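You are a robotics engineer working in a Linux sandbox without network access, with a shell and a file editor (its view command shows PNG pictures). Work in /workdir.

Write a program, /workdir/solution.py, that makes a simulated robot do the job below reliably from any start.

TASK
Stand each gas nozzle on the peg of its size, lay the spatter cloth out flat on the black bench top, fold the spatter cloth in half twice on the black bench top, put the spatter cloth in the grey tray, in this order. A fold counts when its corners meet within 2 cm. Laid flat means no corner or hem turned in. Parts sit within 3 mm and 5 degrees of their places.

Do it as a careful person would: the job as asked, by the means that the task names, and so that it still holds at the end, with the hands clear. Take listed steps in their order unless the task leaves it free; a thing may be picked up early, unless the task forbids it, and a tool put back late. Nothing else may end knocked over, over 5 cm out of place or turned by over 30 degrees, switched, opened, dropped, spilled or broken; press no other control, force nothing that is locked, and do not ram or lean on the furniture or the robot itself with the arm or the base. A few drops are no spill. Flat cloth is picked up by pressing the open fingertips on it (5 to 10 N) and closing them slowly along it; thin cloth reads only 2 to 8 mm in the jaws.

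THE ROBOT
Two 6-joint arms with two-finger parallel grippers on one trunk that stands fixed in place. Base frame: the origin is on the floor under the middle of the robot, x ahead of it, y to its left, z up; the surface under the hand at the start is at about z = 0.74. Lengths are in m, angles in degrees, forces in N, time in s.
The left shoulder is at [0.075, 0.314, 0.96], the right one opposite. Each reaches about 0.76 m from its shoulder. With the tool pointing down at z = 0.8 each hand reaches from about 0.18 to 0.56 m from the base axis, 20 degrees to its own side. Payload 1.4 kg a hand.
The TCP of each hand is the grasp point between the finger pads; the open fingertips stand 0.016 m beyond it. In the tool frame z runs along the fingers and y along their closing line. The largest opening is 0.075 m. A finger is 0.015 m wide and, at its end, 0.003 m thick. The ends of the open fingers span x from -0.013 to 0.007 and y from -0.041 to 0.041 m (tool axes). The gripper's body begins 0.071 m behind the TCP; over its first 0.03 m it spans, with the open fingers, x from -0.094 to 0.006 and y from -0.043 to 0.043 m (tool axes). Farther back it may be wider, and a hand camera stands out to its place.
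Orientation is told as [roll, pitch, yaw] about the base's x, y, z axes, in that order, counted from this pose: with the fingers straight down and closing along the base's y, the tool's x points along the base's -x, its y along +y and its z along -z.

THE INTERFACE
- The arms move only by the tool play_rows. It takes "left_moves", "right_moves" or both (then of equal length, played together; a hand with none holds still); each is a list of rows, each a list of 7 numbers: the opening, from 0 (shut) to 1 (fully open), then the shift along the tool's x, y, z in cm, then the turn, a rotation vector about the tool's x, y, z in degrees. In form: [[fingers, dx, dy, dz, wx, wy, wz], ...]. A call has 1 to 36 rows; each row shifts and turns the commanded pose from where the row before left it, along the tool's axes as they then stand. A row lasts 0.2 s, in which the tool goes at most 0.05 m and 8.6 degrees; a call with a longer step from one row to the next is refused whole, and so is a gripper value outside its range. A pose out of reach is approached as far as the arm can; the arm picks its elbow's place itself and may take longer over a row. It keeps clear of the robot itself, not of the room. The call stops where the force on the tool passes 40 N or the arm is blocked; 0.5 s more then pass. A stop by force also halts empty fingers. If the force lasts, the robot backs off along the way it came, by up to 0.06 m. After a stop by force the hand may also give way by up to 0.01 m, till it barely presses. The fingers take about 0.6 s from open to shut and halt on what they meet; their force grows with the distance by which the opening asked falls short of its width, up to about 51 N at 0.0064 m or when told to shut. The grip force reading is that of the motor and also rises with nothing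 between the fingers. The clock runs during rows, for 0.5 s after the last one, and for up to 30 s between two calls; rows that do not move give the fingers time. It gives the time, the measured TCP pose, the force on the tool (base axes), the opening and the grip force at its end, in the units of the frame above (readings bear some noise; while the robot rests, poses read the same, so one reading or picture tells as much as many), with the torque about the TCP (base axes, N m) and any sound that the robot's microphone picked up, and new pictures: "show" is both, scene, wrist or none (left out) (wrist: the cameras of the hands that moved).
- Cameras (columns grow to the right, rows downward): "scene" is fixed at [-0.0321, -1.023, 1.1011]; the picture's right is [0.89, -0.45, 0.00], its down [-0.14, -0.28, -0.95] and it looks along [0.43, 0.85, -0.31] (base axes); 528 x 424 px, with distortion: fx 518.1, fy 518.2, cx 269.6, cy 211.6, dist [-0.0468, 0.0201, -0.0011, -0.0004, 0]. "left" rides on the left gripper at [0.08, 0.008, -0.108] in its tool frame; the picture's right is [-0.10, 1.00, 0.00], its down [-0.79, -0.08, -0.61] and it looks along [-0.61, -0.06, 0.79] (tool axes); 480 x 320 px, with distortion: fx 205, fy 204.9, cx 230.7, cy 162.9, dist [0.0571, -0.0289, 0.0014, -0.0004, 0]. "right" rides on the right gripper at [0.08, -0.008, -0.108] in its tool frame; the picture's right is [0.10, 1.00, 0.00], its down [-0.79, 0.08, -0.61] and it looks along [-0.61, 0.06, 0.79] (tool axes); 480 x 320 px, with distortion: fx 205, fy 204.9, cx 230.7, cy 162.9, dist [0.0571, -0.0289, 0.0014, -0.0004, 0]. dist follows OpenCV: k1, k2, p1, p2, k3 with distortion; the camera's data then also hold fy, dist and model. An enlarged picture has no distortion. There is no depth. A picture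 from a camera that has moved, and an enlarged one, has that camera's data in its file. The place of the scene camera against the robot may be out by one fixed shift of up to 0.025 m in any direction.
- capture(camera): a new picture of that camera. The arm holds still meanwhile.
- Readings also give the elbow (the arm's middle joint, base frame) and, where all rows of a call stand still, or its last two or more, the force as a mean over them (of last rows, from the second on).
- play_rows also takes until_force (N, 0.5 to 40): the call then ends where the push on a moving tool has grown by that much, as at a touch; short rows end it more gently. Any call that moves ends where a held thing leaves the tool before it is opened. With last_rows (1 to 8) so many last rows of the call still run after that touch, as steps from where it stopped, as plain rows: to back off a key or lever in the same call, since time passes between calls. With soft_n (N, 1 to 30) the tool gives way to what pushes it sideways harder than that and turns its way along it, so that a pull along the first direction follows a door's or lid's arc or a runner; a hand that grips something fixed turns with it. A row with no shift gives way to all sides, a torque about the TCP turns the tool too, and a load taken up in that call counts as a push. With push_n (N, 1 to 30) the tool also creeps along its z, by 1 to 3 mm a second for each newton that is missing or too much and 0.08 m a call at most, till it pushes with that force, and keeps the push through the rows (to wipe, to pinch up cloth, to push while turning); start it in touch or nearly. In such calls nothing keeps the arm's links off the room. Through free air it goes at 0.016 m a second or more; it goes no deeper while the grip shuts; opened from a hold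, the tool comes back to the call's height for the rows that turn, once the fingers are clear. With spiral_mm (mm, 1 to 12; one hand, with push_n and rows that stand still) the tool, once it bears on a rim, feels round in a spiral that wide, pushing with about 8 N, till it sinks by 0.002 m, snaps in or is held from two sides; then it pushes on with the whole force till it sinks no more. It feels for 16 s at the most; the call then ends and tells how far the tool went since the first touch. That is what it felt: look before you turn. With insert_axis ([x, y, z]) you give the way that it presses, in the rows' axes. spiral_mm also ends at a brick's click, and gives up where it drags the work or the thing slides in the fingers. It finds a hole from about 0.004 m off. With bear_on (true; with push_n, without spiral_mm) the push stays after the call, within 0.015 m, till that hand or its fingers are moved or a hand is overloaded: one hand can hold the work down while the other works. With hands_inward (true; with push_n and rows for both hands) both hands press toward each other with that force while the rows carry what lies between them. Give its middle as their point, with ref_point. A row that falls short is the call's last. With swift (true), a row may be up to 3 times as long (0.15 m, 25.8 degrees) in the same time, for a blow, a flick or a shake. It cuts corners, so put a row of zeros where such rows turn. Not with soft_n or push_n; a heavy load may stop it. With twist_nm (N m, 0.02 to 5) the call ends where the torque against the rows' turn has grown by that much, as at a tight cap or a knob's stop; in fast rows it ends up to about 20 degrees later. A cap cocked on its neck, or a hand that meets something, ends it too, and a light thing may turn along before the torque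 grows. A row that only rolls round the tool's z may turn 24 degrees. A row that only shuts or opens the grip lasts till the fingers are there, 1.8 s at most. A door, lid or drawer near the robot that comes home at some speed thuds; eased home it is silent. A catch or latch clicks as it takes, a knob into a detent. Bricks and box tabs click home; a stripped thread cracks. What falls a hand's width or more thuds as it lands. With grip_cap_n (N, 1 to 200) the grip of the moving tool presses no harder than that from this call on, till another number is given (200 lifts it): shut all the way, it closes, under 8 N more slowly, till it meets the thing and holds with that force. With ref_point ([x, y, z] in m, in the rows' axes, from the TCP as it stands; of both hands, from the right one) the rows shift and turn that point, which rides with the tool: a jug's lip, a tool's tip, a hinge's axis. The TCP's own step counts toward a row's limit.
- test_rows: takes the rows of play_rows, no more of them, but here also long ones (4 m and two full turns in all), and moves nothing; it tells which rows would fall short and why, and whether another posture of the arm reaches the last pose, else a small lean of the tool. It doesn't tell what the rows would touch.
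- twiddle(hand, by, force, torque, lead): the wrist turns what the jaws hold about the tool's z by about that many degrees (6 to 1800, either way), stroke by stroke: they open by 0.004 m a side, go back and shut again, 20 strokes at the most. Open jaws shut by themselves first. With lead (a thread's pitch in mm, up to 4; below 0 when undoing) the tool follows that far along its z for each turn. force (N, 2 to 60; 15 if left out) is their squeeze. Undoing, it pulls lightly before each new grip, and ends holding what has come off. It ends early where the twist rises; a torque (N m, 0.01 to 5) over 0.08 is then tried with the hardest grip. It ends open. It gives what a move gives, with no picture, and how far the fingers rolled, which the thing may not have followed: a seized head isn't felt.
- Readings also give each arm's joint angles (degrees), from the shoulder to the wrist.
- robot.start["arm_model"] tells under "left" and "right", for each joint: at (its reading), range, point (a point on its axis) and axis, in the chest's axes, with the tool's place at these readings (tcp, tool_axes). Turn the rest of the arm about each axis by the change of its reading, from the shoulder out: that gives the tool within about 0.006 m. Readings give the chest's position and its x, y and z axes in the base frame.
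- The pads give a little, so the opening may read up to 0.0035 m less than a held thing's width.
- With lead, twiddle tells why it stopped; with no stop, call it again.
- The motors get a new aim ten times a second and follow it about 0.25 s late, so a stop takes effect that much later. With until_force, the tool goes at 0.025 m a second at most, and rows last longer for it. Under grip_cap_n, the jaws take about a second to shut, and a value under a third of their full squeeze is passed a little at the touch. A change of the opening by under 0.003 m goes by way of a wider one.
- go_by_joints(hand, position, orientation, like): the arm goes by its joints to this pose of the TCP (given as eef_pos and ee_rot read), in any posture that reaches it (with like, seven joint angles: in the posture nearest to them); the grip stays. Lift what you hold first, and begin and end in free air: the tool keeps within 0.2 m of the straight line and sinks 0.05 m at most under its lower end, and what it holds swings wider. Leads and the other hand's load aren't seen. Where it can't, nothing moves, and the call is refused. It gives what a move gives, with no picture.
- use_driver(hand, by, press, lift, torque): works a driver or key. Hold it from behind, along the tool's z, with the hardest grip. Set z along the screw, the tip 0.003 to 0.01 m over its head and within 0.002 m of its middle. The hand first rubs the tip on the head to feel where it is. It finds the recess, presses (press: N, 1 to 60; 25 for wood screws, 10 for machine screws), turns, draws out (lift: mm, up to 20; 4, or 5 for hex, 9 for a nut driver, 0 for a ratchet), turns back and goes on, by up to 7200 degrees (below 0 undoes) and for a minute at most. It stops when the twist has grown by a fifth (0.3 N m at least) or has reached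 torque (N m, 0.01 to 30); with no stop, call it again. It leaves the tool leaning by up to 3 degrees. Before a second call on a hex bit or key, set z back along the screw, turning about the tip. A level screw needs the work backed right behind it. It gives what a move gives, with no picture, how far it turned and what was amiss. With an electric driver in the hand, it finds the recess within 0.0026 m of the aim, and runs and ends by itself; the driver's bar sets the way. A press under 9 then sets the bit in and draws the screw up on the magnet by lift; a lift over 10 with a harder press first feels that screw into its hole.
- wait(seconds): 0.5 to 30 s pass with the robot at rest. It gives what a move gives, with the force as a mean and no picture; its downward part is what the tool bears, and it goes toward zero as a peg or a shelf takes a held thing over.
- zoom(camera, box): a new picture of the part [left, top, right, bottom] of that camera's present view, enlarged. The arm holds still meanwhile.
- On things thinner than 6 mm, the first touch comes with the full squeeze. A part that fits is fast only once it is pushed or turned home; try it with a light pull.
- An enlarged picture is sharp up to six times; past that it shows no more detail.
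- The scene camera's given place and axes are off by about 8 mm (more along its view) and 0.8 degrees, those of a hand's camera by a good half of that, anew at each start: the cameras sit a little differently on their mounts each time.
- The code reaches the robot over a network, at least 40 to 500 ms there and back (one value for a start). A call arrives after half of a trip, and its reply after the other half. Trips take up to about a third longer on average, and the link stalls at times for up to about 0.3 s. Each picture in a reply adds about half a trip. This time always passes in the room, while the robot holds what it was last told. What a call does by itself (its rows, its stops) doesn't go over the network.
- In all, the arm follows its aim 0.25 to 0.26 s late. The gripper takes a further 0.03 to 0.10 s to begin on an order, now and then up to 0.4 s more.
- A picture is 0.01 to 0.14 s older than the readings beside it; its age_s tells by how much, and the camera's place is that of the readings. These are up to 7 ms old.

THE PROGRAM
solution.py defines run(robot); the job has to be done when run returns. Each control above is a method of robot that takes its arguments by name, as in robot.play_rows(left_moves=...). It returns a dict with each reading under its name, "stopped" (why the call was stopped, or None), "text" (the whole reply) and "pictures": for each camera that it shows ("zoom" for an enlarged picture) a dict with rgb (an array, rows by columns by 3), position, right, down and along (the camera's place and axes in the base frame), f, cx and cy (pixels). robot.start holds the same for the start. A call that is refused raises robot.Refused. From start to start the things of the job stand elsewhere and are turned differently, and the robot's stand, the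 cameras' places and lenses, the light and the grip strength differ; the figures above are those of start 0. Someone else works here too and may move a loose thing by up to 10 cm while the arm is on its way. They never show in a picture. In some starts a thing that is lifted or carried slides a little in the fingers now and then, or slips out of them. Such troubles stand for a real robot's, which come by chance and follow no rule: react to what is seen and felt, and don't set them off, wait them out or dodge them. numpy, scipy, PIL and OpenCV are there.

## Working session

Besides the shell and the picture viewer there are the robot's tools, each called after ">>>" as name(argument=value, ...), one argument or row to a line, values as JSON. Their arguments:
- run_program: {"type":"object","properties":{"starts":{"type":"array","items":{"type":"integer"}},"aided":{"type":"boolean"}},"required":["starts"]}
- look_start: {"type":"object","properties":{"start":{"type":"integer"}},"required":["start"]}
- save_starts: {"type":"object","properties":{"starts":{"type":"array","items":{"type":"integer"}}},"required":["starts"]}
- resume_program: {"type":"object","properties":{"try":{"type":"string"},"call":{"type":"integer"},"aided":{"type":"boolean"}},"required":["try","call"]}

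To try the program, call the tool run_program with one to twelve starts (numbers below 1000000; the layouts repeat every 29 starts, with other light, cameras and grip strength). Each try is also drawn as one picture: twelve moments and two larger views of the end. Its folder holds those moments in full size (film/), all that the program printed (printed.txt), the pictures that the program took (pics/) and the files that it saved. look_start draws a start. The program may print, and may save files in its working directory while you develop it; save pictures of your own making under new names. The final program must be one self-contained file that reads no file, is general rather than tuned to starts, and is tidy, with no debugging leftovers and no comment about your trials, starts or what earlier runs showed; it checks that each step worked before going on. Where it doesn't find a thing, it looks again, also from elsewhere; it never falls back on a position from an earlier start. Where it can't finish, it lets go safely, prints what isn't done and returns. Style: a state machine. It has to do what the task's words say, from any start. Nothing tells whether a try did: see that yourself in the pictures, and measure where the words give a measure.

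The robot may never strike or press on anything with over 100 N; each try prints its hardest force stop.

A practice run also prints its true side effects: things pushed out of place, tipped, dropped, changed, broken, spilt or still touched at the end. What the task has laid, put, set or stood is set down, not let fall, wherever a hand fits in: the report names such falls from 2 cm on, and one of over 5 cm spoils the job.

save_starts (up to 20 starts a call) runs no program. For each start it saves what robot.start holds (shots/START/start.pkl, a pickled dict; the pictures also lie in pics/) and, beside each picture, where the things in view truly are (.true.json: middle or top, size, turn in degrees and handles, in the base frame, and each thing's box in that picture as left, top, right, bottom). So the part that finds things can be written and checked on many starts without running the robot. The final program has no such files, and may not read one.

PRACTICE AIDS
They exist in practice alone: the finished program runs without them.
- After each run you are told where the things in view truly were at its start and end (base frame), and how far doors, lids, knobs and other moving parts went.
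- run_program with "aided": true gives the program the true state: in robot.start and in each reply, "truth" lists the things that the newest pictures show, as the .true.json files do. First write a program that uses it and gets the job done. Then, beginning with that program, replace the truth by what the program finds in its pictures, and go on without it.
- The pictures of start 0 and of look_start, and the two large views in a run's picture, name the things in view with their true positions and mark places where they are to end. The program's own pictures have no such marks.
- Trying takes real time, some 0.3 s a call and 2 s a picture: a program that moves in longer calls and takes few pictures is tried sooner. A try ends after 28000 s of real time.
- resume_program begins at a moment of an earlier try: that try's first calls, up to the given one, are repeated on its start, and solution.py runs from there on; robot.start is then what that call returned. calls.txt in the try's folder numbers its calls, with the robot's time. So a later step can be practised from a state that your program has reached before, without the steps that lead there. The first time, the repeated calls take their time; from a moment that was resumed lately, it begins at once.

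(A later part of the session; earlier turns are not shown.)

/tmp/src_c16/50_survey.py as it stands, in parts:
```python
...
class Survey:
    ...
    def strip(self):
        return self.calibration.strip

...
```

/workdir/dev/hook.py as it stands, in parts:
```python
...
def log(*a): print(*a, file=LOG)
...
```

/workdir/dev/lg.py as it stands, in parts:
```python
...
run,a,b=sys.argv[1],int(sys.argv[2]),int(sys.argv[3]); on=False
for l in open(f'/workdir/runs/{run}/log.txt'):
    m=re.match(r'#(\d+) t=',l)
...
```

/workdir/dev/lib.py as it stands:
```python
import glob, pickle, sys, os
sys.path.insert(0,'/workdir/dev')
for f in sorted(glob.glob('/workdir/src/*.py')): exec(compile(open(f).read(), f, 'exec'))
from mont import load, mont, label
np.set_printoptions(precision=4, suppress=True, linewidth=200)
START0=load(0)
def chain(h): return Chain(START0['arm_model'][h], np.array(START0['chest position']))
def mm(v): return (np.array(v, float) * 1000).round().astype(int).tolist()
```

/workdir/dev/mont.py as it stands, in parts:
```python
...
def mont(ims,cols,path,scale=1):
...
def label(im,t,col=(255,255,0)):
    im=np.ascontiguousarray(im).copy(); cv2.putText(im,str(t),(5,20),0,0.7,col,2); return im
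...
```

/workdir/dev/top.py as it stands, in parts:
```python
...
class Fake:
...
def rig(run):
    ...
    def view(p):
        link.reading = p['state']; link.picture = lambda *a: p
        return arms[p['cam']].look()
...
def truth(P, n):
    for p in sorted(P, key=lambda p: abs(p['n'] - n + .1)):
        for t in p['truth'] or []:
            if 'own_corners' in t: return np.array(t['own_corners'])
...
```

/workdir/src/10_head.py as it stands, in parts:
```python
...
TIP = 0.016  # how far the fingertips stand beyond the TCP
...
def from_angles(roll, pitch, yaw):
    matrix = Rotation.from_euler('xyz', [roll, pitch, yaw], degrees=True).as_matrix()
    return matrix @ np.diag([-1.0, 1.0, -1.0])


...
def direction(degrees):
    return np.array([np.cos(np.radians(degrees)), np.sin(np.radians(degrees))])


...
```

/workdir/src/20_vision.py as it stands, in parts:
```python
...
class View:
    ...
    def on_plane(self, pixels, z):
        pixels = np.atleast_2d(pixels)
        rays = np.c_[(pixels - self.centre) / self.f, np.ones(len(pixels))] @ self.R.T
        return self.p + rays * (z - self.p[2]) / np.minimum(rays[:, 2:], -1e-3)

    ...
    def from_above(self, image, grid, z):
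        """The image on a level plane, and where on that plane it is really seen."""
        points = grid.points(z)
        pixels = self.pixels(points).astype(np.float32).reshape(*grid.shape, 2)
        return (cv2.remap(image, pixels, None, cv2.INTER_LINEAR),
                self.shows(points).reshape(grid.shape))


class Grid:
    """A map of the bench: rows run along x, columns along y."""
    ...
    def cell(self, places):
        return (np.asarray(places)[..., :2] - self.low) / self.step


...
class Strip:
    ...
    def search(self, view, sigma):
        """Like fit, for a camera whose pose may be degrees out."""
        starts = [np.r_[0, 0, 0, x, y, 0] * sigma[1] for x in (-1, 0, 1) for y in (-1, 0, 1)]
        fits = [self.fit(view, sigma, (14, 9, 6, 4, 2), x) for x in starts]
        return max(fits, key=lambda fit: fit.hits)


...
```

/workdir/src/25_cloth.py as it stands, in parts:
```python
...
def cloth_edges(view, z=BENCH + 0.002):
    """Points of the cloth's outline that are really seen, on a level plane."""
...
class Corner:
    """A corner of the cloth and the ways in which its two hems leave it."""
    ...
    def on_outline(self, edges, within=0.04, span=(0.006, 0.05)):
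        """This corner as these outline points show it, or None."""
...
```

>>> run_program(
  starts=[0,3,5,10,13,14,17,26,2,4,7,12],
  aided=true,
)

```text
start 0: the program ran to its end; ended at 294 s after 145 calls; force stops 0; side effects: none; picture: runs/084_start0/film.png
truly, at the start (base frame, m): ten millimetre gas nozzle middle [0.366, 0.531, 0.756], turned -15.0 degrees; thirteen millimetre gas nozzle middle [0.625, 0.392, 0.758], turned -105.0 degrees; sixteen millimetre gas nozzle middle [0.457, 0.342, 0.759], turned 96.0 degrees; nineteen millimetre gas nozzle middle [0.601, 0.487, 0.761], turned 48.0 degrees; twenty-two millimetre gas nozzle middle [0.561, 0.374, 0.762], turned -52.0 degrees; twenty-five millimetre gas nozzle middle [0.343, 0.399, 0.763], turned 165.0 degrees; spatter cloth middle [0.518, -0.065, 0.745], its own corners [[0.482, -0.095, 0.744], [0.379, -0.282, 0.741], [0.405, -0.151, 0.742], [0.694, 0.148, 0.765]], 52% lying open; black bench top top [0.6, -0.03, 0.74], turned -90.0 degrees; grey tray top [0.452, -0.446, 0.744], turned -95.0 degrees; wide bush middle [0.445, 0.79, 0.757], turned -90.0 degrees; grey tray middle [0.452, -0.446, 0.757], turned -95.0 degrees; corner boss middle [0.5, 0.79, 0.757], turned -90.0 degrees; wide bush middle [0.445, 0.84, 0.757], turned -90.0 degrees
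truly, at the end (base frame, m): ten millimetre gas nozzle middle [0.366, 0.531, 0.756], turned -15.0 degrees; thirteen millimetre gas nozzle middle [0.625, 0.392, 0.758], turned -105.0 degrees; sixteen millimetre gas nozzle middle [0.457, 0.342, 0.759], turned 96.0 degrees; nineteen millimetre gas nozzle middle [0.601, 0.487, 0.761], turned 48.0 degrees; twenty-two millimetre gas nozzle middle [0.561, 0.374, 0.762], turned -52.0 degrees; twenty-five millimetre gas nozzle middle [0.343, 0.399, 0.763], turned 165.0 degrees; spatter cloth middle [0.359, 0.002, 0.749], its own corners [[0.475, 0.152, 0.741], [0.313, -0.155, 0.743], [0.514, -0.114, 0.741], [0.33, 0.068, 0.741]], 43% lying open; black bench top top [0.6, -0.03, 0.74], turned -90.0 degrees; grey tray top [0.452, -0.446, 0.744], turned -95.0 degrees; grey tray middle [0.452, -0.446, 0.757], turned -95.0 degrees; wide bush middle [0.445, 0.79, 0.757], turned -90.0 degrees
spread_out: a corner of the cloth is not where it was
#83 s L[-291,-215,-161,-84] s[228,285,290,251]b127 2.7 4.3 3.5
#107 s L[-95,-231,-110,-102] s[297,219,329,301]b96 1.9/1.9
#144 s L[-93,-145,-181,-182] s[404,216,289,159]b97 1.9 2.2
Not done: lay the cloth flat; fold the cloth once; fold the cloth twice; put the cloth in the tray
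real 510

start 3: the program ran to its end; ended at 453 s after 286 calls; force stops 0; side effects: none; picture: runs/084_start3/film.png
truly, at the start (base frame, m): ten millimetre gas nozzle middle [0.576, 0.411, 0.756], turned 22.0 degrees; thirteen millimetre gas nozzle middle [0.347, 0.555, 0.758], turned 43.0 degrees; sixteen millimetre gas nozzle middle [0.516, 0.437, 0.759], turned 3.0 degrees; nineteen millimetre gas nozzle middle [0.486, 0.507, 0.761], turned 97.0 degrees; twenty-two millimetre gas nozzle middle [0.401, 0.509, 0.762], turned -118.0 degrees; twenty-five millimetre gas nozzle middle [0.506, 0.582, 0.763], turned 49.0 degrees; spatter cloth middle [0.509, 0.082, 0.745], its own corners [[0.477, 0.049, 0.744], [0.394, -0.148, 0.741], [0.406, -0.016, 0.742], [0.662, 0.312, 0.765]], 51% lying open; black bench top top [0.6, 0.07, 0.74], turned -90.0 degrees; grey tray top [0.519, -0.32, 0.744], turned -85.0 degrees
truly, at the end (base frame, m): ten millimetre gas nozzle middle [0.576, 0.411, 0.756], turned 22.0 degrees; sixteen millimetre gas nozzle middle [0.516, 0.437, 0.759], turned 3.0 degrees; nineteen millimetre gas nozzle middle [0.486, 0.507, 0.761], turned 97.0 degrees; twenty-two millimetre gas nozzle middle [0.401, 0.509, 0.762], turned -118.0 degrees; twenty-five millimetre gas nozzle middle [0.506, 0.582, 0.763], turned 49.0 degrees; spatter cloth middle [0.493, -0.334, 0.749], its own corners [[0.407, -0.236, 0.752], [0.407, -0.235, 0.745], [0.401, -0.226, 0.747], [0.405, -0.233, 0.75]], 28% lying open; black bench top top [0.6, 0.07, 0.74], turned -90.0 degrees; grey tray top [0.519, -0.32, 0.744], turned -85.0 degrees; grey tray middle [0.519, -0.32, 0.757], turned -85.0 degrees
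#44 s L[-19,-12,-5,-17] s[414,346,440,329]b18 1.9 2.4
#76 n L[-2,-1,-6,4] s[435,358,443,349]b6 2.4/2.4
#106 f L[-7,-40,-2,-50] s[430,315,437,305]b7 2.1/1.6
#135 n L[-3,2,-4,3] s[440,360,441,357]b7 2.2/2.4
#165 f1 [-9,8][-4,11] s[170,435,168,445]b15 turn_l 2.2/1.9
#206 f2 y-9 M21 [4,-10,16][6,-1,5][10,6,3] 3.2/6.1
#257 q M16 [11,-8,8][8,0,5][12,6,4] s[192,216,181,220]b11 put_in
#285 tray M13 [-1,0,12][2,2,10][9,5,7] out102 done5 13.9
real 823

start 5: the program ran to its end; ended at 420 s after 261 calls; force stops 0; side effects: none; picture: runs/084_start5/film.png
truly, at the start (base frame, m): ten millimetre gas nozzle middle [0.416, 0.41, 0.756], turned 133.0 degrees; thirteen millimetre gas nozzle middle [0.365, 0.492, 0.758], turned -154.0 degrees; sixteen millimetre gas nozzle middle [0.306, 0.417, 0.759], turned -116.0 degrees; nineteen millimetre gas nozzle middle [0.567, 0.499, 0.761], turned -131.0 degrees; twenty-two millimetre gas nozzle middle [0.473, 0.343, 0.762], turned -62.0 degrees; twenty-five millimetre gas nozzle middle [0.604, 0.345, 0.763], turned -87.0 degrees; spatter cloth middle [0.462, -0.047, 0.745], its own corners [[0.424, -0.073, 0.744], [0.306, -0.252, 0.741], [0.343, -0.124, 0.742], [0.654, 0.153, 0.765]], 52% lying open; black bench top top [0.6, -0.03, 0.74], turned -90.0 degrees; grey tray top [0.469, -0.455, 0.744], turned -95.0 degrees; wide bush middle [0.445, 0.79, 0.757], turned -90.0 degrees; corner boss middle [0.5, 0.79, 0.757], turned -90.0 degrees
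truly, at the end (base frame, m): ten millimetre gas nozzle middle [0.416, 0.41, 0.756], turned 133.0 degrees; thirteen millimetre gas nozzle middle [0.365, 0.492, 0.758], turned -154.0 degrees; sixteen millimetre gas nozzle middle [0.306, 0.417, 0.759], turned -116.0 degrees; nineteen millimetre gas nozzle middle [0.567, 0.499, 0.761], turned -131.0 degrees; twenty-two millimetre gas nozzle middle [0.473, 0.343, 0.762], turned -62.0 degrees; twenty-five millimetre gas nozzle middle [0.604, 0.345, 0.763], turned -87.0 degrees; spatter cloth middle [0.475, -0.156, 0.745], its own corners [[0.412, -0.04, 0.75], [0.422, -0.042, 0.741], [0.414, -0.03, 0.743], [0.418, -0.029, 0.748]], 27% lying open; black bench top top [0.6, -0.03, 0.74], turned -90.0 degrees; grey tray top [0.469, -0.455, 0.744], turned -95.0 degrees; grey tray middle [0.469, -0.455, 0.757], turned -95.0 degrees; wide bush middle [0.445, 0.79, 0.757], turned -90.0 degrees
#48 s L[-18,-3,0,2] s[416,346,439,353]b19 2.7 2.7
#77 n L[0,2,-2,4] s[440,353,444,358]b8 2.3/2.3
#100 f1 [-8,7][-7,9] s[181,438,176,448]b11 turn_l 2.7/2.7
#144 f2 y-7 M156 [-129,-67,5][-5,2,16][7,9,3] 2.3/5.3
#194 q M17 [9,-6,11][12,4,9][9,9,3] s[194,219,181,217]b6 put_in
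put_in_tray: the fingers do not hold all layers of the cloth
#244 q M15 [5,8,9][12,7,7][10,11,3] s[191,220,187,220]b8 put_in 3.4
put_in_tray: the fingers do not hold all layers of the cloth
Not done: put the cloth in the tray
real 742

start 10: the program ran to its end; ended at 367 s after 194 calls; force stops 0; side effects: none; picture: runs/084_start10/film.png
truly, at the start (base frame, m): ten millimetre gas nozzle middle [0.449, 0.48, 0.756], turned 47.0 degrees; thirteen millimetre gas nozzle middle [0.584, 0.433, 0.758], turned 77.0 degrees; sixteen millimetre gas nozzle middle [0.323, 0.357, 0.759], turned -120.0 degrees; nineteen millimetre gas nozzle middle [0.382, 0.352, 0.761], turned 14.0 degrees; twenty-two millimetre gas nozzle middle [0.637, 0.454, 0.762], turned 86.0 degrees; twenty-five millimetre gas nozzle middle [0.469, 0.361, 0.763], turned 137.0 degrees; spatter cloth middle [0.44, -0.046, 0.745], its own corners [[0.4, -0.069, 0.744], [0.267, -0.236, 0.741], [0.315, -0.112, 0.742], [0.649, 0.135, 0.765]], 52% lying open; black bench top top [0.6, -0.03, 0.74], turned -90.0 degrees; grey tray top [0.508, -0.455, 0.744], turned -92.0 degrees
truly, at the end (base frame, m): ten millimetre gas nozzle middle [0.449, 0.48, 0.756], turned 47.0 degrees; thirteen millimetre gas nozzle middle [0.584, 0.433, 0.758], turned 77.0 degrees; sixteen millimetre gas nozzle middle [0.323, 0.357, 0.759], turned -120.0 degrees; nineteen millimetre gas nozzle middle [0.382, 0.352, 0.761], turned 14.0 degrees; twenty-two millimetre gas nozzle middle [0.637, 0.454, 0.762], turned 86.0 degrees; twenty-five millimetre gas nozzle middle [0.469, 0.361, 0.763], turned 137.0 degrees; spatter cloth middle [0.341, -0.03, 0.745], its own corners [[0.376, 0.172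, 0.749], [0.339, -0.21, 0.757], [0.452, -0.243, 0.742], [0.414, 0.183, 0.741]], 55% lying open; black bench top top [0.6, -0.03, 0.74], turned -90.0 degrees; grey tray top [0.508, -0.455, 0.744], turned -92.0 degrees; grey tray middle [0.508, -0.455, 0.757], turned -92.0 degrees; wide bush middle [0.445, 0.79, 0.757], turned -90.0 degrees
#45 s L[-27,-48,0,-1] s[403,333,449,346]b53 2.0 2.3
#78 n L[-45,-27,-4,0] s[402,365,440,346]b8 2.3/1.6
#115 n L[-37,-27,-1,-24] s[405,361,450,324]b19 2.3/2.0
#148 0 L[-224,-27,-1,-32] s[262,315,447,316]b128 2.0
spread_out: the right hand does not reach the cloth
#163 s L[-224,-27,-1,-32] s[258,319,448,322]b116
#193 s L[-56,-232,-12,-310] s[415,203,422,162]b48 2.0/2.3
Not done: lay the cloth flat; fold the cloth once; fold the cloth twice; put the cloth in the tray
real 601

start 13: the program ran to its end; ended at 768 s after 461 calls; force stops 0; side effects: none; picture: runs/084_start13/film.png
truly, at the start (base frame, m): ten millimetre gas nozzle middle [0.314, 0.54, 0.756], turned 133.0 degrees; thirteen millimetre gas nozzle middle [0.326, 0.598, 0.758], turned 101.0 degrees; sixteen millimetre gas nozzle middle [0.33, 0.645, 0.759], turned 124.0 degrees; nineteen millimetre gas nozzle middle [0.566, 0.495, 0.761], turned 91.0 degrees; twenty-two millimetre gas nozzle middle [0.439, 0.523, 0.762], turned 78.0 degrees; twenty-five millimetre gas nozzle middle [0.404, 0.636, 0.763], turned 177.0 degrees; spatter cloth middle [0.496, 0.102, 0.745], its own corners [[0.457, 0.078, 0.744], [0.33, -0.095, 0.741], [0.372, 0.031, 0.742], [0.706, 0.284, 0.76]], 52% lying open; black bench top top [0.6, 0.12, 0.74], turned -90.0 degrees; grey tray top [0.465, -0.275, 0.744], turned -101.0 degrees; grey tray middle [0.465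, -0.275, 0.757], turned -101.0 degrees
truly, at the end (base frame, m): ten millimetre gas nozzle middle [0.314, 0.54, 0.756], turned 133.0 degrees; thirteen millimetre gas nozzle middle [0.326, 0.598, 0.758], turned 101.0 degrees; nineteen millimetre gas nozzle middle [0.566, 0.495, 0.761], turned 91.0 degrees; twenty-two millimetre gas nozzle middle [0.439, 0.523, 0.762], turned 78.0 degrees; twenty-five millimetre gas nozzle middle [0.404, 0.636, 0.763], turned 177.0 degrees; spatter cloth middle [0.456, -0.288, 0.748], its own corners [[0.393, -0.172, 0.756], [0.4, -0.169, 0.745], [0.399, -0.163, 0.747], [0.392, -0.168, 0.75]], 28% lying open; black bench top top [0.6, 0.12, 0.74], turned -90.0 degrees; grey tray top [0.465, -0.275, 0.744], turned -101.0 degrees; grey tray middle [0.465, -0.275, 0.757], turned -101.0 degrees
#48 s L[-12,-5,-66,-14] s[430,353,382,342]b29 1.9 2.6
#82 n L[1,1,-64,1] s[443,355,386,334]b61 2.3/2.4
#109 3 L[-1,0,-164,-40] s[440,360,345,253]b141 2.7
#147 n L[1,4,-142,-9] s[439,365,342,291]b134 2.6/2.7
#175 f L[-1,-10,-11,-22] s[439,325,416,330]b32 2.5/3.5
#228 n L[0,3,-12,1] s[439,356,421,342]b6 2.3/0.0 0.4 2.7
#259 f L[1,-34,-3,-56] s[446,322,437,292]b10 2.1/2.1
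#304 n L[-1,0,-6,3] s[439,351,429,349]b14 0.9/2.5 2.7
#335 f1 [-9,9][1,7] s[173,430,172,432]b17 turn_l 2.3/2.3
#380 f2 y-5 M32 [-18,0,24][4,4,7][7,1,4] 3.5/5.6
#432 q M11 [4,0,11][5,5,6][9,1,3] s[192,213,173,209]b9 put_in
#460 tray M14 [-4,6,16][0,8,10][6,2,7] out97 done5 13.9
real 1431

start 14: the program ran to its end; ended at 658 s after 350 calls; force stops 0; side effects: none; picture: runs/084_start14/film.png
truly, at the start (base frame, m): ten millimetre gas nozzle middle [0.405, 0.496, 0.756], turned 58.0 degrees; thirteen millimetre gas nozzle middle [0.295, 0.395, 0.758], turned -3.0 degrees; sixteen millimetre gas nozzle middle [0.34, 0.44, 0.759], turned -85.0 degrees; nineteen millimetre gas nozzle middle [0.488, 0.425, 0.761], turned 105.0 degrees; twenty-two millimetre gas nozzle middle [0.538, 0.446, 0.762], turned 90.0 degrees; twenty-five millimetre gas nozzle middle [0.411, 0.404, 0.763], turned 34.0 degrees; spatter cloth middle [0.346, 0.026, 0.745], its own corners [[0.308, 0.0, 0.744], [0.187, -0.177, 0.741], [0.226, -0.05, 0.742], [0.541, 0.222, 0.765]], 52% lying open; black bench top top [0.5, 0.02, 0.74], turned -90.0 degrees; grey tray top [0.422, -0.388, 0.744], turned -93.0 degrees; wide bush middle [0.345, 0.84, 0.757], turned -90.0 degrees; corner boss middle [0.4, 0.84, 0.757], turned -90.0 degrees; wide bush middle [0.345, 0.89, 0.757], turned -90.0 degrees
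truly, at the end (base frame, m): ten millimetre gas nozzle middle [0.405, 0.496, 0.756], turned 58.0 degrees; thirteen millimetre gas nozzle middle [0.295, 0.395, 0.758], turned -3.0 degrees; sixteen millimetre gas nozzle middle [0.34, 0.44, 0.759], turned -85.0 degrees; nineteen millimetre gas nozzle middle [0.488, 0.425, 0.761], turned 105.0 degrees; twenty-two millimetre gas nozzle middle [0.538, 0.446, 0.762], turned 90.0 degrees; twenty-five millimetre gas nozzle middle [0.411, 0.404, 0.763], turned 34.0 degrees; spatter cloth middle [0.363, 0.011, 0.743], its own corners [[0.187, 0.228, 0.741], [0.201, -0.211, 0.741], [0.548, -0.176, 0.747], [0.475, 0.166, 0.763]], 93% lying open; black bench top top [0.5, 0.02, 0.74], turned -90.0 degrees; grey tray top [0.422, -0.388, 0.744], turned -93.0 degrees; grey tray middle [0.422, -0.388, 0.757], turned -93.0 degrees; wide bush middle [0.345, 0.84, 0.757], turned -90.0 degrees; corner boss middle [0.4, 0.84, 0.757], turned -90.0 degrees
#50 s L[-60,-56,-1,-93] s[392,324,450,277]b11 2.3 2.3
#85 n L[-15,-20,-9,-62] s[422,334,427,288]b72 2.8/2.4
#116 3 L[-15,1,-125,-41] s[421,357,371,263]b121 1.7
#151 n L[-3,5,-125,-62] s[411,358,391,240]b131 1.4/2.3
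#185 f L[-25,-99,-40,-147] s[413,265,380,236]b71 2.4/2.5
#217 n L[-1,2,-41,-26] s[437,359,388,351]b8 2.4/2.3
#252 f L[-4,-3,-57,-43] s[436,358,352,373]b8 2.2/1.4
#287 n L[-3,-2,-59,-40] s[435,357,390,316]b62 2.5/2.5
#316 3 L[-6,-2,-121,-66] s[430,356,367,275]b109 2.4
#349 n L[-1,-1,-90,-55] s[437,355,375,299]b84 2.3/2.3
Not done: lay the cloth flat; fold the cloth once; fold the cloth twice; put the cloth in the tray
real 1044

start 17: the program ran to its end; ended at 561 s after 286 calls; force stops 0; side effects: none; picture: runs/084_start17/film.png
truly, at the start (base frame, m): ten millimetre gas nozzle middle [0.581, 0.482, 0.756], turned 22.0 degrees; thirteen millimetre gas nozzle middle [0.456, 0.399, 0.758], turned -76.0 degrees; sixteen millimetre gas nozzle middle [0.408, 0.298, 0.759], turned 171.0 degrees; nineteen millimetre gas nozzle middle [0.53, 0.393, 0.761], turned 13.0 degrees; twenty-two millimetre gas nozzle middle [0.595, 0.36, 0.762], turned 129.0 degrees; twenty-five millimetre gas nozzle middle [0.286, 0.37, 0.763], turned 22.0 degrees; spatter cloth middle [0.406, -0.053, 0.745], its own corners [[0.367, -0.079, 0.744], [0.246, -0.255, 0.741], [0.285, -0.128, 0.742], [0.602, 0.142, 0.765]], 52% lying open; black bench top top [0.55, -0.08, 0.74], turned -90.0 degrees; grey tray top [0.437, -0.46, 0.744], turned -85.0 degrees; wide bush middle [0.395, 0.74, 0.757], turned -90.0 degrees; corner boss middle [0.45, 0.74, 0.757], turned -90.0 degrees; wide bush middle [0.395, 0.79, 0.757], turned -90.0 degrees; slotted top plate middle [0.32, 0.835, 0.766], turned -90.0 degrees; corner boss middle [0.5, 0.74, 0.757], turned -90.0 degrees; corner boss middle [0.45, 0.79, 0.757], turned -90.0 degrees; grey tray middle [0.437, -0.46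, 0.757], turned -85.0 degrees
truly, at the end (base frame, m): ten millimetre gas nozzle middle [0.581, 0.482, 0.756], turned 22.0 degrees; thirteen millimetre gas nozzle middle [0.456, 0.399, 0.758], turned -76.0 degrees; sixteen millimetre gas nozzle middle [0.408, 0.298, 0.759], turned 171.0 degrees; nineteen millimetre gas nozzle middle [0.53, 0.393, 0.761], turned 13.0 degrees; twenty-two millimetre gas nozzle middle [0.595, 0.36, 0.762], turned 129.0 degrees; spatter cloth middle [0.323, -0.124, 0.749], its own corners [[0.494, -0.063, 0.742], [0.258, -0.325, 0.741], [0.438, -0.22, 0.741], [0.262, 0.112, 0.743]], 45% lying open; black bench top top [0.55, -0.08, 0.74], turned -90.0 degrees; grey tray top [0.447, -0.54, 0.744], turned -85.0 degrees; grey tray middle [0.447, -0.54, 0.757], turned -85.0 degrees; wide bush middle [0.395, 0.74, 0.757], turned -90.0 degrees; corner boss middle [0.45, 0.74, 0.757], turned -90.0 degrees; corner boss middle [0.5, 0.74, 0.757], turned -90.0 degrees; corner boss middle [0.45, 0.79, 0.757], turned -90.0 degrees
#42 s L[-27,-51,-4,2] s[401,336,468,350]b90 2.3 2.7
#78 n L[-113,-56,-38,0] s[384,350,430,351]b64 2.3/2.2
#108 1 L[-160,-104,-59,-33] s[359,227,432,320]b156 3.6
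#144 n L[-29,-115,-42,-12] s[437,251,437,335]b93 2.5/2.5
#180 2 L[-28,-121,-136,-6] s[448,229,311,341]b115 1.7
lay_near_hem: row 1 steps farther than a row can; nothing moved
#194 n L[-28,-121,-136,-6] s[450,228,310,324]b110
#221 1 L[-69,-218,-35,-70] s[354,194,349,291]b75 2.4
#265 s L[-87,-142,-64,-59] s[432,230,179,302]b177 3.0 2.0
spread_out: a corner of the cloth is not where it was
#284 s L[-87,-142,-64,-59] s[435,228,179,302]b176
Not done: lay the cloth flat; fold the cloth once; fold the cloth twice; put the cloth in the tray
real 896

start 26: the program ran to its end; ended at 602 s after 294 calls; force stops 0; side effects: none; picture: runs/084_start26/film.png
truly, at the start (base frame, m): ten millimetre gas nozzle middle [0.401, 0.4, 0.756], turned -73.0 degrees; thirteen millimetre gas nozzle middle [0.32, 0.406, 0.758], turned 57.0 degrees; sixteen millimetre gas nozzle middle [0.377, 0.469, 0.759], turned 83.0 degrees; nineteen millimetre gas nozzle middle [0.273, 0.432, 0.761], turned -87.0 degrees; twenty-two millimetre gas nozzle middle [0.229, 0.371, 0.762], turned 40.0 degrees; twenty-five millimetre gas nozzle middle [0.28, 0.31, 0.763], turned -149.0 degrees; spatter cloth middle [0.391, -0.102, 0.745], its own corners [[0.352, -0.128, 0.744], [0.232, -0.305, 0.741], [0.271, -0.177, 0.742], [0.587, 0.092, 0.765]], 51% lying open; black bench top top [0.5, -0.08, 0.74], turned -90.0 degrees; grey tray top [0.376, -0.462, 0.744], turned -82.0 degrees; nozzle leaflet middle [0.695, 0.247, 0.873], turned -91.0 degrees
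truly, at the end (base frame, m): ten millimetre gas nozzle middle [0.401, 0.4, 0.756], turned -73.0 degrees; thirteen millimetre gas nozzle middle [0.32, 0.406, 0.758], turned 57.0 degrees; sixteen millimetre gas nozzle middle [0.377, 0.469, 0.759], turned 83.0 degrees; nineteen millimetre gas nozzle middle [0.273, 0.432, 0.761], turned -87.0 degrees; twenty-two millimetre gas nozzle middle [0.229, 0.371, 0.762], turned 40.0 degrees; twenty-five millimetre gas nozzle middle [0.28, 0.31, 0.763], turned -149.0 degrees; spatter cloth middle [0.284, -0.083, 0.744], its own corners [[0.253, 0.159, 0.743], [0.284, -0.265, 0.761], [0.318, -0.222, 0.741], [0.446, 0.11, 0.741]], 68% lying open; black bench top top [0.5, -0.08, 0.74], turned -90.0 degrees; grey tray middle [0.376, -0.462, 0.757], turned -82.0 degrees; wide bush middle [0.345, 0.74, 0.757], turned -90.0 degrees; corner boss middle [0.4, 0.74, 0.757], turned -90.0 degrees; corner boss middle [0.45, 0.74, 0.757], turned -90.0 degrees; corner boss middle [0.45, 0.79, 0.757], turned -90.0 degrees
#50 s L[-49,-34,-2,-67] s[442,254,449,318]b82 2.5 2.3
#79 n L[-97,-117,-6,-98] s[415,252,450,303]b69 3.8/2.1
#121 1 L[-131,-115,-5,-97] s[395,247,450,306]b90 3.6
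#168 n L[-86,-199,-18,-131] s[450,200,444,276]b89 2.3/0.0 2.1
#200 s L[-91,-183,-2,-149] s[421,220,461,272]b10 2.3/1.9
#231 n L[-76,-203,-4,-137] s[430,192,455,279]b102 2.5/2.3
#250 s L[-45,-212,-4,-150] s[426,221,460,268]b84 3.4/3.8
#289 n L[-15,-295,-84,-151] s[450,186,456,260]b84 2.1/2.5
Not done: lay the cloth flat; fold the cloth once; fold the cloth twice; put the cloth in the tray
real 1083

start 2: the program ran to its end; ended at 426 s after 371 calls; force stops 0; side effects: none; picture: runs/084_start2/film.png
truly, at the start (base frame, m): ten millimetre gas nozzle middle [0.421, 0.461, 0.756], turned -51.0 degrees; thirteen millimetre gas nozzle middle [0.381, 0.414, 0.758], turned 133.0 degrees; sixteen millimetre gas nozzle middle [0.37, 0.327, 0.759], turned -24.0 degrees; nineteen millimetre gas nozzle middle [0.494, 0.387, 0.761], turned 112.0 degrees; twenty-two millimetre gas nozzle middle [0.334, 0.464, 0.762], turned -111.0 degrees; twenty-five millimetre gas nozzle middle [0.301, 0.36, 0.763], turned 32.0 degrees; spatter cloth middle [0.414, -0.014, 0.745], its own corners [[0.381, -0.046, 0.744], [0.294, -0.241, 0.741], [0.309, -0.109, 0.742], [0.571, 0.214, 0.765]], 52% lying open; black bench top top [0.55, -0.03, 0.74], turned -90.0 degrees; grey tray top [0.408, -0.443, 0.744], turned -104.0 degrees; wide bush middle [0.395, 0.79, 0.757], turned -90.0 degrees; corner boss middle [0.45, 0.79, 0.757], turned -90.0 degrees; wide bush middle [0.395, 0.84, 0.757], turned -90.0 degrees; slotted top plate middle [0.32, 0.885, 0.766], turned -90.0 degrees; corner boss middle [0.5, 0.79, 0.757], turned -90.0 degrees
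truly, at the end (base frame, m): ten millimetre gas nozzle middle [0.285, 0.26, 0.77], turned -56.0 degrees; thirteen millimetre gas nozzle middle [0.338, 0.26, 0.772], turned 134.0 degrees; sixteen millimetre gas nozzle middle [0.391, 0.26, 0.773], turned -26.0 degrees; nineteen millimetre gas nozzle middle [0.444, 0.26, 0.775], turned 115.0 degrees; twenty-two millimetre gas nozzle middle [0.497, 0.26, 0.776], turned 85.0 degrees; twenty-five millimetre gas nozzle middle [0.55, 0.26, 0.777], turned 31.0 degrees; spatter cloth middle [0.414, -0.014, 0.745], its own corners [[0.381, -0.046, 0.744], [0.294, -0.241, 0.741], [0.309, -0.109, 0.742], [0.571, 0.214, 0.765]], 52% lying open; black bench top top [0.55, -0.03, 0.74], turned -90.0 degrees; grey tray top [0.408, -0.443, 0.744], turned -104.0 degrees; grey tray middle [0.408, -0.443, 0.757], turned -104.0 degrees; corner boss middle [0.45, 0.79, 0.757], turned -90.0 degrees
move_nozzle: the 25 mm nozzle is not as it was seen before
move_nozzle: the nozzle has slipped out
move_nozzle: the 13 mm nozzle is not seen on its peg
#284 STAND_UP 22
#305 STAND_UP 22
Not done: lay the cloth flat; fold the cloth once; fold the cloth twice; put the cloth in the tray
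#371 done 1 [(0, 14), (0, 14), (0, 14), (0, 14), (0, 14), (0, 14)]
real 427

start 4: the program ran to its end; ended at 346 s after 344 calls; force stops 0; side effects: none; picture: runs/084_start4/film.png
truly, at the start (base frame, m): ten millimetre gas nozzle middle [0.368, 0.492, 0.756], turned 25.0 degrees; thirteen millimetre gas nozzle middle [0.514, 0.388, 0.758], turned -58.0 degrees; sixteen millimetre gas nozzle middle [0.256, 0.437, 0.759], turned 65.0 degrees; nineteen millimetre gas nozzle middle [0.412, 0.468, 0.761], turned 23.0 degrees; twenty-two millimetre gas nozzle middle [0.386, 0.564, 0.762], turned 1.0 degrees; twenty-five millimetre gas nozzle middle [0.535, 0.457, 0.763], turned -94.0 degrees; spatter cloth middle [0.34, 0.049, 0.745], its own corners [[0.305, 0.02, 0.744], [0.203, -0.169, 0.741], [0.228, -0.038, 0.742], [0.514, 0.265, 0.765]], 52% lying open; black bench top top [0.5, 0.02, 0.74], turned -90.0 degrees; grey tray top [0.437, -0.366, 0.744], turned -95.0 degrees; wide bush middle [0.345, 0.84, 0.757], turned -90.0 degrees; corner boss middle [0.4, 0.84, 0.757], turned -90.0 degrees
truly, at the end (base frame, m): ten millimetre gas nozzle middle [0.235, 0.31, 0.77], turned 24.0 degrees; thirteen millimetre gas nozzle middle [0.288, 0.31, 0.772], turned -106.0 degrees; sixteen millimetre gas nozzle middle [0.342, 0.31, 0.773], turned -115.0 degrees; nineteen millimetre gas nozzle middle [0.394, 0.31, 0.775], turned 29.0 degrees; twenty-two millimetre gas nozzle middle [0.447, 0.31, 0.776], turned -14.0 degrees; twenty-five millimetre gas nozzle middle [0.501, 0.31, 0.777], turned -171.0 degrees; spatter cloth middle [0.34, 0.049, 0.745], its own corners [[0.305, 0.02, 0.744], [0.203, -0.169, 0.741], [0.228, -0.038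, 0.742], [0.514, 0.265, 0.765]], 52% lying open; black bench top top [0.5, 0.02, 0.74], turned -90.0 degrees; grey tray top [0.437, -0.366, 0.744], turned -95.0 degrees; grey tray middle [0.437, -0.366, 0.757], turned -95.0 degrees; corner boss middle [0.4, 0.84, 0.757], turned -90.0 degrees
move_nozzle: the nozzle has slipped out
move_nozzle: the nozzle has slipped out
#254 STAND_UP 16
#276 STAND_UP 16
Not done: lay the cloth flat; fold the cloth once; fold the cloth twice; put the cloth in the tray
#344 done 1 [(0, 14), (0, 14), (0, 14), (0, 14), (0, 14), (0, 14)]
real 396

start 7: the program ran to its end; ended at 464 s after 502 calls; force stops 0; side effects: none; picture: runs/084_start7/film.png
truly, at the start (base frame, m): ten millimetre gas nozzle middle [0.244, 0.352, 0.756], turned -46.0 degrees; thirteen millimetre gas nozzle middle [0.499, 0.365, 0.758], turned 28.0 degrees; sixteen millimetre gas nozzle middle [0.296, 0.468, 0.759], turned -110.0 degrees; nineteen millimetre gas nozzle middle [0.531, 0.294, 0.761], turned -95.0 degrees; twenty-two millimetre gas nozzle middle [0.297, 0.315, 0.762], turned -102.0 degrees; twenty-five millimetre gas nozzle middle [0.361, 0.326, 0.763], turned 100.0 degrees; spatter cloth middle [0.41, -0.058, 0.745], its own corners [[0.373, -0.088, 0.744], [0.269, -0.274, 0.741], [0.296, -0.144, 0.742], [0.598, 0.147, 0.757]], 52% lying open; black bench top top [0.5, -0.08, 0.74], turned -90.0 degrees; grey tray top [0.374, -0.487, 0.744], turned -98.0 degrees; wide bush middle [0.345, 0.74, 0.757], turned -90.0 degrees; corner boss middle [0.4, 0.74, 0.757], turned -90.0 degrees; wide bush middle [0.345, 0.79, 0.757], turned -90.0 degrees; corner boss middle [0.45, 0.74, 0.757], turned -90.0 degrees; corner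 boss middle [0.4, 0.79, 0.757], turned -90.0 degrees; slotted top plate middle [0.27, 0.835, 0.766], turned -90.0 degrees
truly, at the end (base frame, m): ten millimetre gas nozzle middle [0.235, 0.21, 0.77], turned -58.0 degrees; thirteen millimetre gas nozzle middle [0.287, 0.21, 0.772], turned 31.0 degrees; sixteen millimetre gas nozzle middle [0.341, 0.21, 0.773], turned -113.0 degrees; nineteen millimetre gas nozzle middle [0.394, 0.21, 0.775], turned -180.0 degrees; twenty-two millimetre gas nozzle middle [0.447, 0.21, 0.776], turned -63.0 degrees; twenty-five millimetre gas nozzle middle [0.5, 0.21, 0.777], turned 102.0 degrees; spatter cloth middle [0.41, -0.058, 0.745], its own corners [[0.373, -0.088, 0.744], [0.269, -0.274, 0.741], [0.296, -0.144, 0.742], [0.598, 0.147, 0.757]], 52% lying open; black bench top top [0.5, -0.08, 0.74], turned -90.0 degrees; grey tray top [0.374, -0.487, 0.744], turned -98.0 degrees; grey tray middle [0.374, -0.487, 0.757], turned -98.0 degrees; wide bush middle [0.345, 0.74, 0.757], turned -90.0 degrees; corner boss middle [0.4, 0.74, 0.757], turned -90.0 degrees; wide bush middle [0.345, 0.79, 0.757], turned -90.0 degrees; corner boss middle [0.45, 0.74, 0.757], turned -90.0 degrees; slotted top plate middle [0.27, 0.835, 0.766], turned -90.0 degrees; corner boss middle [0.4, 0.79, 0.757], turned -90.0 degrees
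move_nozzle: the nozzle has slipped out
move_nozzle: the nozzle has slipped out
move_nozzle: the 19 mm nozzle is not seen on its peg
#415 STAND_UP 22
#438 STAND_UP 22
Not done: lay the cloth flat; fold the cloth once; fold the cloth twice; put the cloth in the tray
#502 done 1 [(0, 14), (0, 14), (0, 14), (0, 14), (0, 14), (0, 14)]
real 494

start 12: the program ran to its end; ended at 312 s after 353 calls; force stops 0; side effects: none; picture: runs/084_start12/film.png
truly, at the start (base frame, m): ten millimetre gas nozzle middle [0.528, 0.385, 0.756], turned 43.0 degrees; thirteen millimetre gas nozzle middle [0.351, 0.332, 0.758], turned 38.0 degrees; sixteen millimetre gas nozzle middle [0.299, 0.436, 0.759], turned -132.0 degrees; nineteen millimetre gas nozzle middle [0.487, 0.319, 0.761], turned 132.0 degrees; twenty-two millimetre gas nozzle middle [0.612, 0.316, 0.762], turned -105.0 degrees; twenty-five millimetre gas nozzle middle [0.659, 0.384, 0.763], turned -75.0 degrees; spatter cloth middle [0.499, -0.086, 0.745], its own corners [[0.467, -0.119, 0.744], [0.383, -0.316, 0.741], [0.396, -0.183, 0.742], [0.653, 0.145, 0.765]], 52% lying open; black bench top top [0.6, -0.08, 0.74], turned -90.0 degrees; grey tray top [0.535, -0.498, 0.744], turned -88.0 degrees; wide bush middle [0.445, 0.74, 0.757], turned -90.0 degrees; corner boss middle [0.5, 0.74, 0.757], turned -90.0 degrees; wide bush middle [0.445, 0.79, 0.757], turned -90.0 degrees; slotted top plate middle [0.37, 0.835, 0.766], turned -90.0 degrees; corner boss middle [0.5, 0.79, 0.757], turned -90.0 degrees
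truly, at the end (base frame, m): ten millimetre gas nozzle middle [0.335, 0.21, 0.77], turned 37.0 degrees; thirteen millimetre gas nozzle middle [0.388, 0.21, 0.772], turned 36.0 degrees; sixteen millimetre gas nozzle middle [0.44, 0.21, 0.773], turned -144.0 degrees; nineteen millimetre gas nozzle middle [0.494, 0.21, 0.775], turned 134.0 degrees; twenty-two millimetre gas nozzle middle [0.547, 0.21, 0.776], turned -107.0 degrees; twenty-five millimetre gas nozzle middle [0.6, 0.21, 0.777], turned -89.0 degrees; spatter cloth middle [0.499, -0.086, 0.745], its own corners [[0.467, -0.119, 0.744], [0.383, -0.316, 0.741], [0.396, -0.183, 0.742], [0.653, 0.145, 0.765]], 52% lying open; black bench top top [0.6, -0.08, 0.74], turned -90.0 degrees; grey tray top [0.535, -0.498, 0.744], turned -88.0 degrees; grey tray middle [0.535, -0.498, 0.757], turned -88.0 degrees
move_nozzle: the nozzle has slipped out
Not done: lay the cloth flat; fold the cloth once; fold the cloth twice; put the cloth in the tray
#353 done 1 [(0, 14), (0, 14), (0, 14), (0, 14), (0, 14), (0, 14)]
real 360
```

```bash
cd /workdir; cat > dev/ov.py <<'E'
# ov.py out cols run... : the overviews of check_flat with true corners
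import sys; args=sys.argv[1:]; sys.argv=['x']; __name__='t'
exec(open('/workdir/dev/top.py').read())
ims=[]
for a in args[2:]:
    run,_,lim=a.partition('='); P,view,arms,strip=rig(run); n=0
    for i,p in enumerate(P):
        if p['cam']=='left' and p['box'] is None and p['state']['left_eef_pos'][2]>.97 and p['n']>3 and P[i-1]['cam']!='left' or (p['cam']=='left' and p['box'] is None and p['state']['left_eef_pos'][2]>.97 and p['n']>3 and P[i-1]['state']['left_eef_pos'][2]<.96):
            v=view(p); K=truth(P,p['n']); y0=strip.p[1]-.62
            g=Grid((.14,y0),(.74,y0+.66),.0024); im,seen=v.from_above(v.rgb,g,.742); im=im.copy(); im[~seen]//=4
            for j,q in enumerate(K): cv2.circle(im,tuple(g.cell(q[None,:2])[0][::-1].round().astype(int).tolist()),3,[(255,0,0),(0,255,0),(0,255,255),(255,0,255)][j],-1)
            ims.append(label(np.ascontiguousarray(im[::-1,::-1]),f"{run.split('start')[-1]} #{p['n']}")); n+=1
            if lim and n>=int(lim): break
mont(ims,int(args[1]),f'/workdir/view/{args[0]}.png',1)
E
python dev/ov.py a 6 084_start0=3 084_start10=5 084_start13=6 084_start14=6 084_start17=5 084_start26=5
```

```text
(no output)
```

View /workdir/view/a.png

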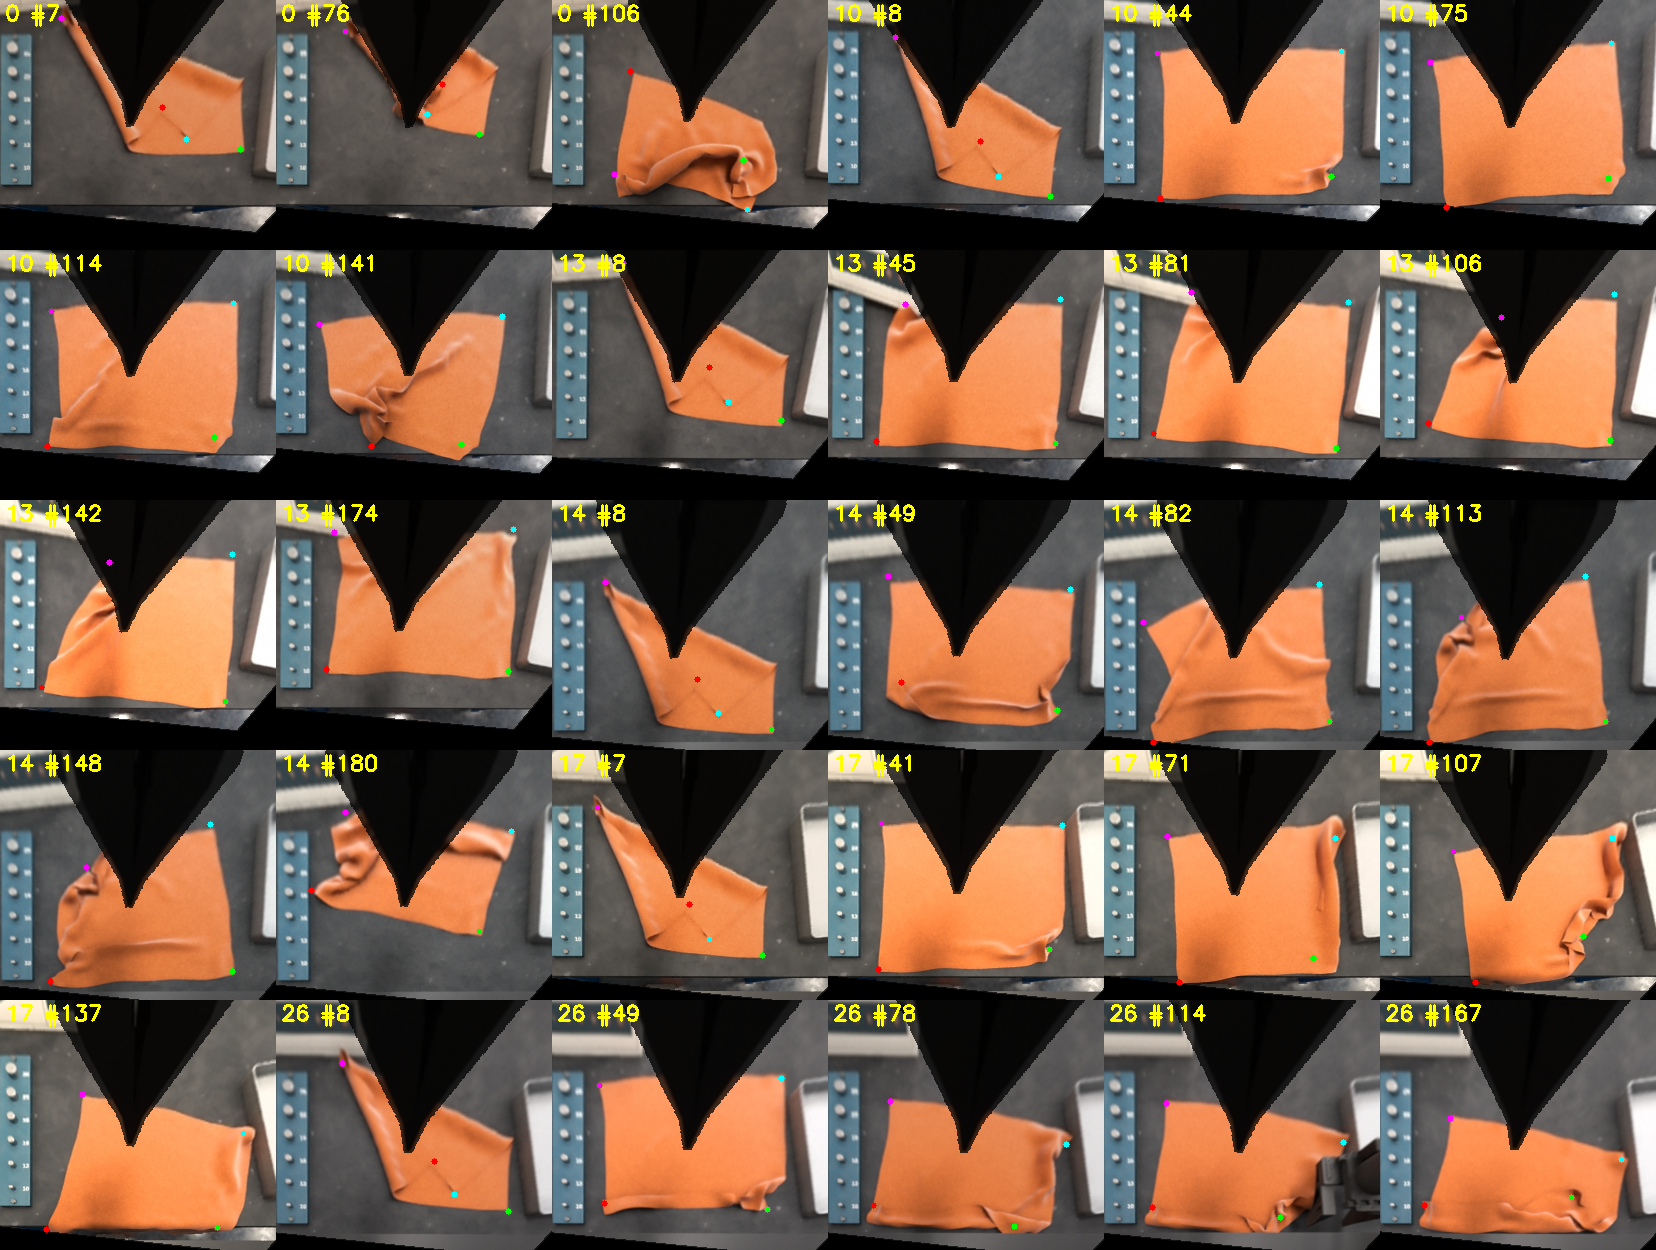

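```bash
cd /workdir; cat > /tmp/t5.py <<'E'
import sys,time; sys.argv=['x']; __name__='t'
exec(open('/workdir/dev/top.py').read())
for run in sorted(glob.glob('/workdir/runs/08[124]_*')):
    name=run.split('/')[-1]; T=open(run+'/log.txt').read().split('\n')
    s=[l for l in T if re.match(r'#\d+ s L',l)]
    if not s: continue
    n=int(s[0].split()[0][1:])
    if n>60: continue
    pin=[(int(l.split()[0][1:]),l) for l in T if re.match(r'#\d+ pinch',l) and int(l.split()[0][1:])<n]
    m,l=pin[-1]
    P,view,arms,strip=rig(name)
    def rd(k,h):
        for j in range(k,0,-1):
            q=[x for x in T if x.startswith(f'#{j} t=') and f'| {h} [' in x]
            if q: a=re.search(r'\| '+h+r' (\[.*?\]) (\[.*?\]) F(\[.*?\]) w(\S+)',q[0]); return np.array(eval(a[1])),eval(a[2]),eval(a[3]),float(a[4])
    pic=[p for p in P if p['n']<m and p['cam']=='right'][-1]; v=view(pic); K=truth(P,pic['n'])
    c=Corner(K[1,:2],[direction(85),direction(0)]); o=cloth_edges(v,.7415); mid=v.on_plane(v.size/2,.74)[0][:2]
    seen=None
    for a in range(50,130,10):
        seen=seen or Corner(mid,[direction(a),direction(a-90)]).on_outline(o,.09)
    p,rot,F,w=rd(m,'r'); off=v.tool_p-v.read_p; tip=(p+off+from_angles(*rot)[:,2]*TIP)[:2]
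    lets=[int(x.split()[0][1:]) for x in T if re.match(r'#\d+ t=.*left_moves.: 5, .right_moves.: 5',x) and m<int(x.split()[0][1:])<n]
    a,b=rd(lets[-1]-1,'l'),rd(lets[-1]-1,'r')
    print(name[1:].replace('start',''),s[0].split()[2],'pin',mm([(tip-seen.p)@x for x in seen.ways]) if seen else None,'at',mm(tip),'rot',[round(x) for x in rot],'w',mm(w*10),'| land',mm(a[0][:2]),mm(b[0][:2]),mm(a[0][1]-b[0][1]),mm(b[3]*10))
E
python /tmp/t5.py
```

```text
82_0 L[-58,-7,-1,-95] pin [34, 12] at [381, -246] rot [0, 0, 3] w 24 | land [350, 134] [309, -198] 331 24
82_1 L[-18,-4,1,-2] pin [35, 14] at [306, -154] rot [0, -1, 11] w 22 | land [301, 208] [267, -131] 339 25
82_10 L[-17,-6,-3,0] pin [35, 13] at [275, -198] rot [-1, 1, -2] w 23 | land [350, 137] [311, -210] 347 23
82_13 L[-69,-21,-26,-129] pin [33, 12] at [331, -57] rot [0, 1, 0] w 27 | land [354, 302] [308, -35] 337 27Traceback (most recent call last):
  File "/tmp/t5.py", line 23, in <module>
    a,b=rd(lets[-1]-1,'l'),rd(lets[-1]-1,'r')
           ~~~~^^^^
IndexError: list index out of range
```

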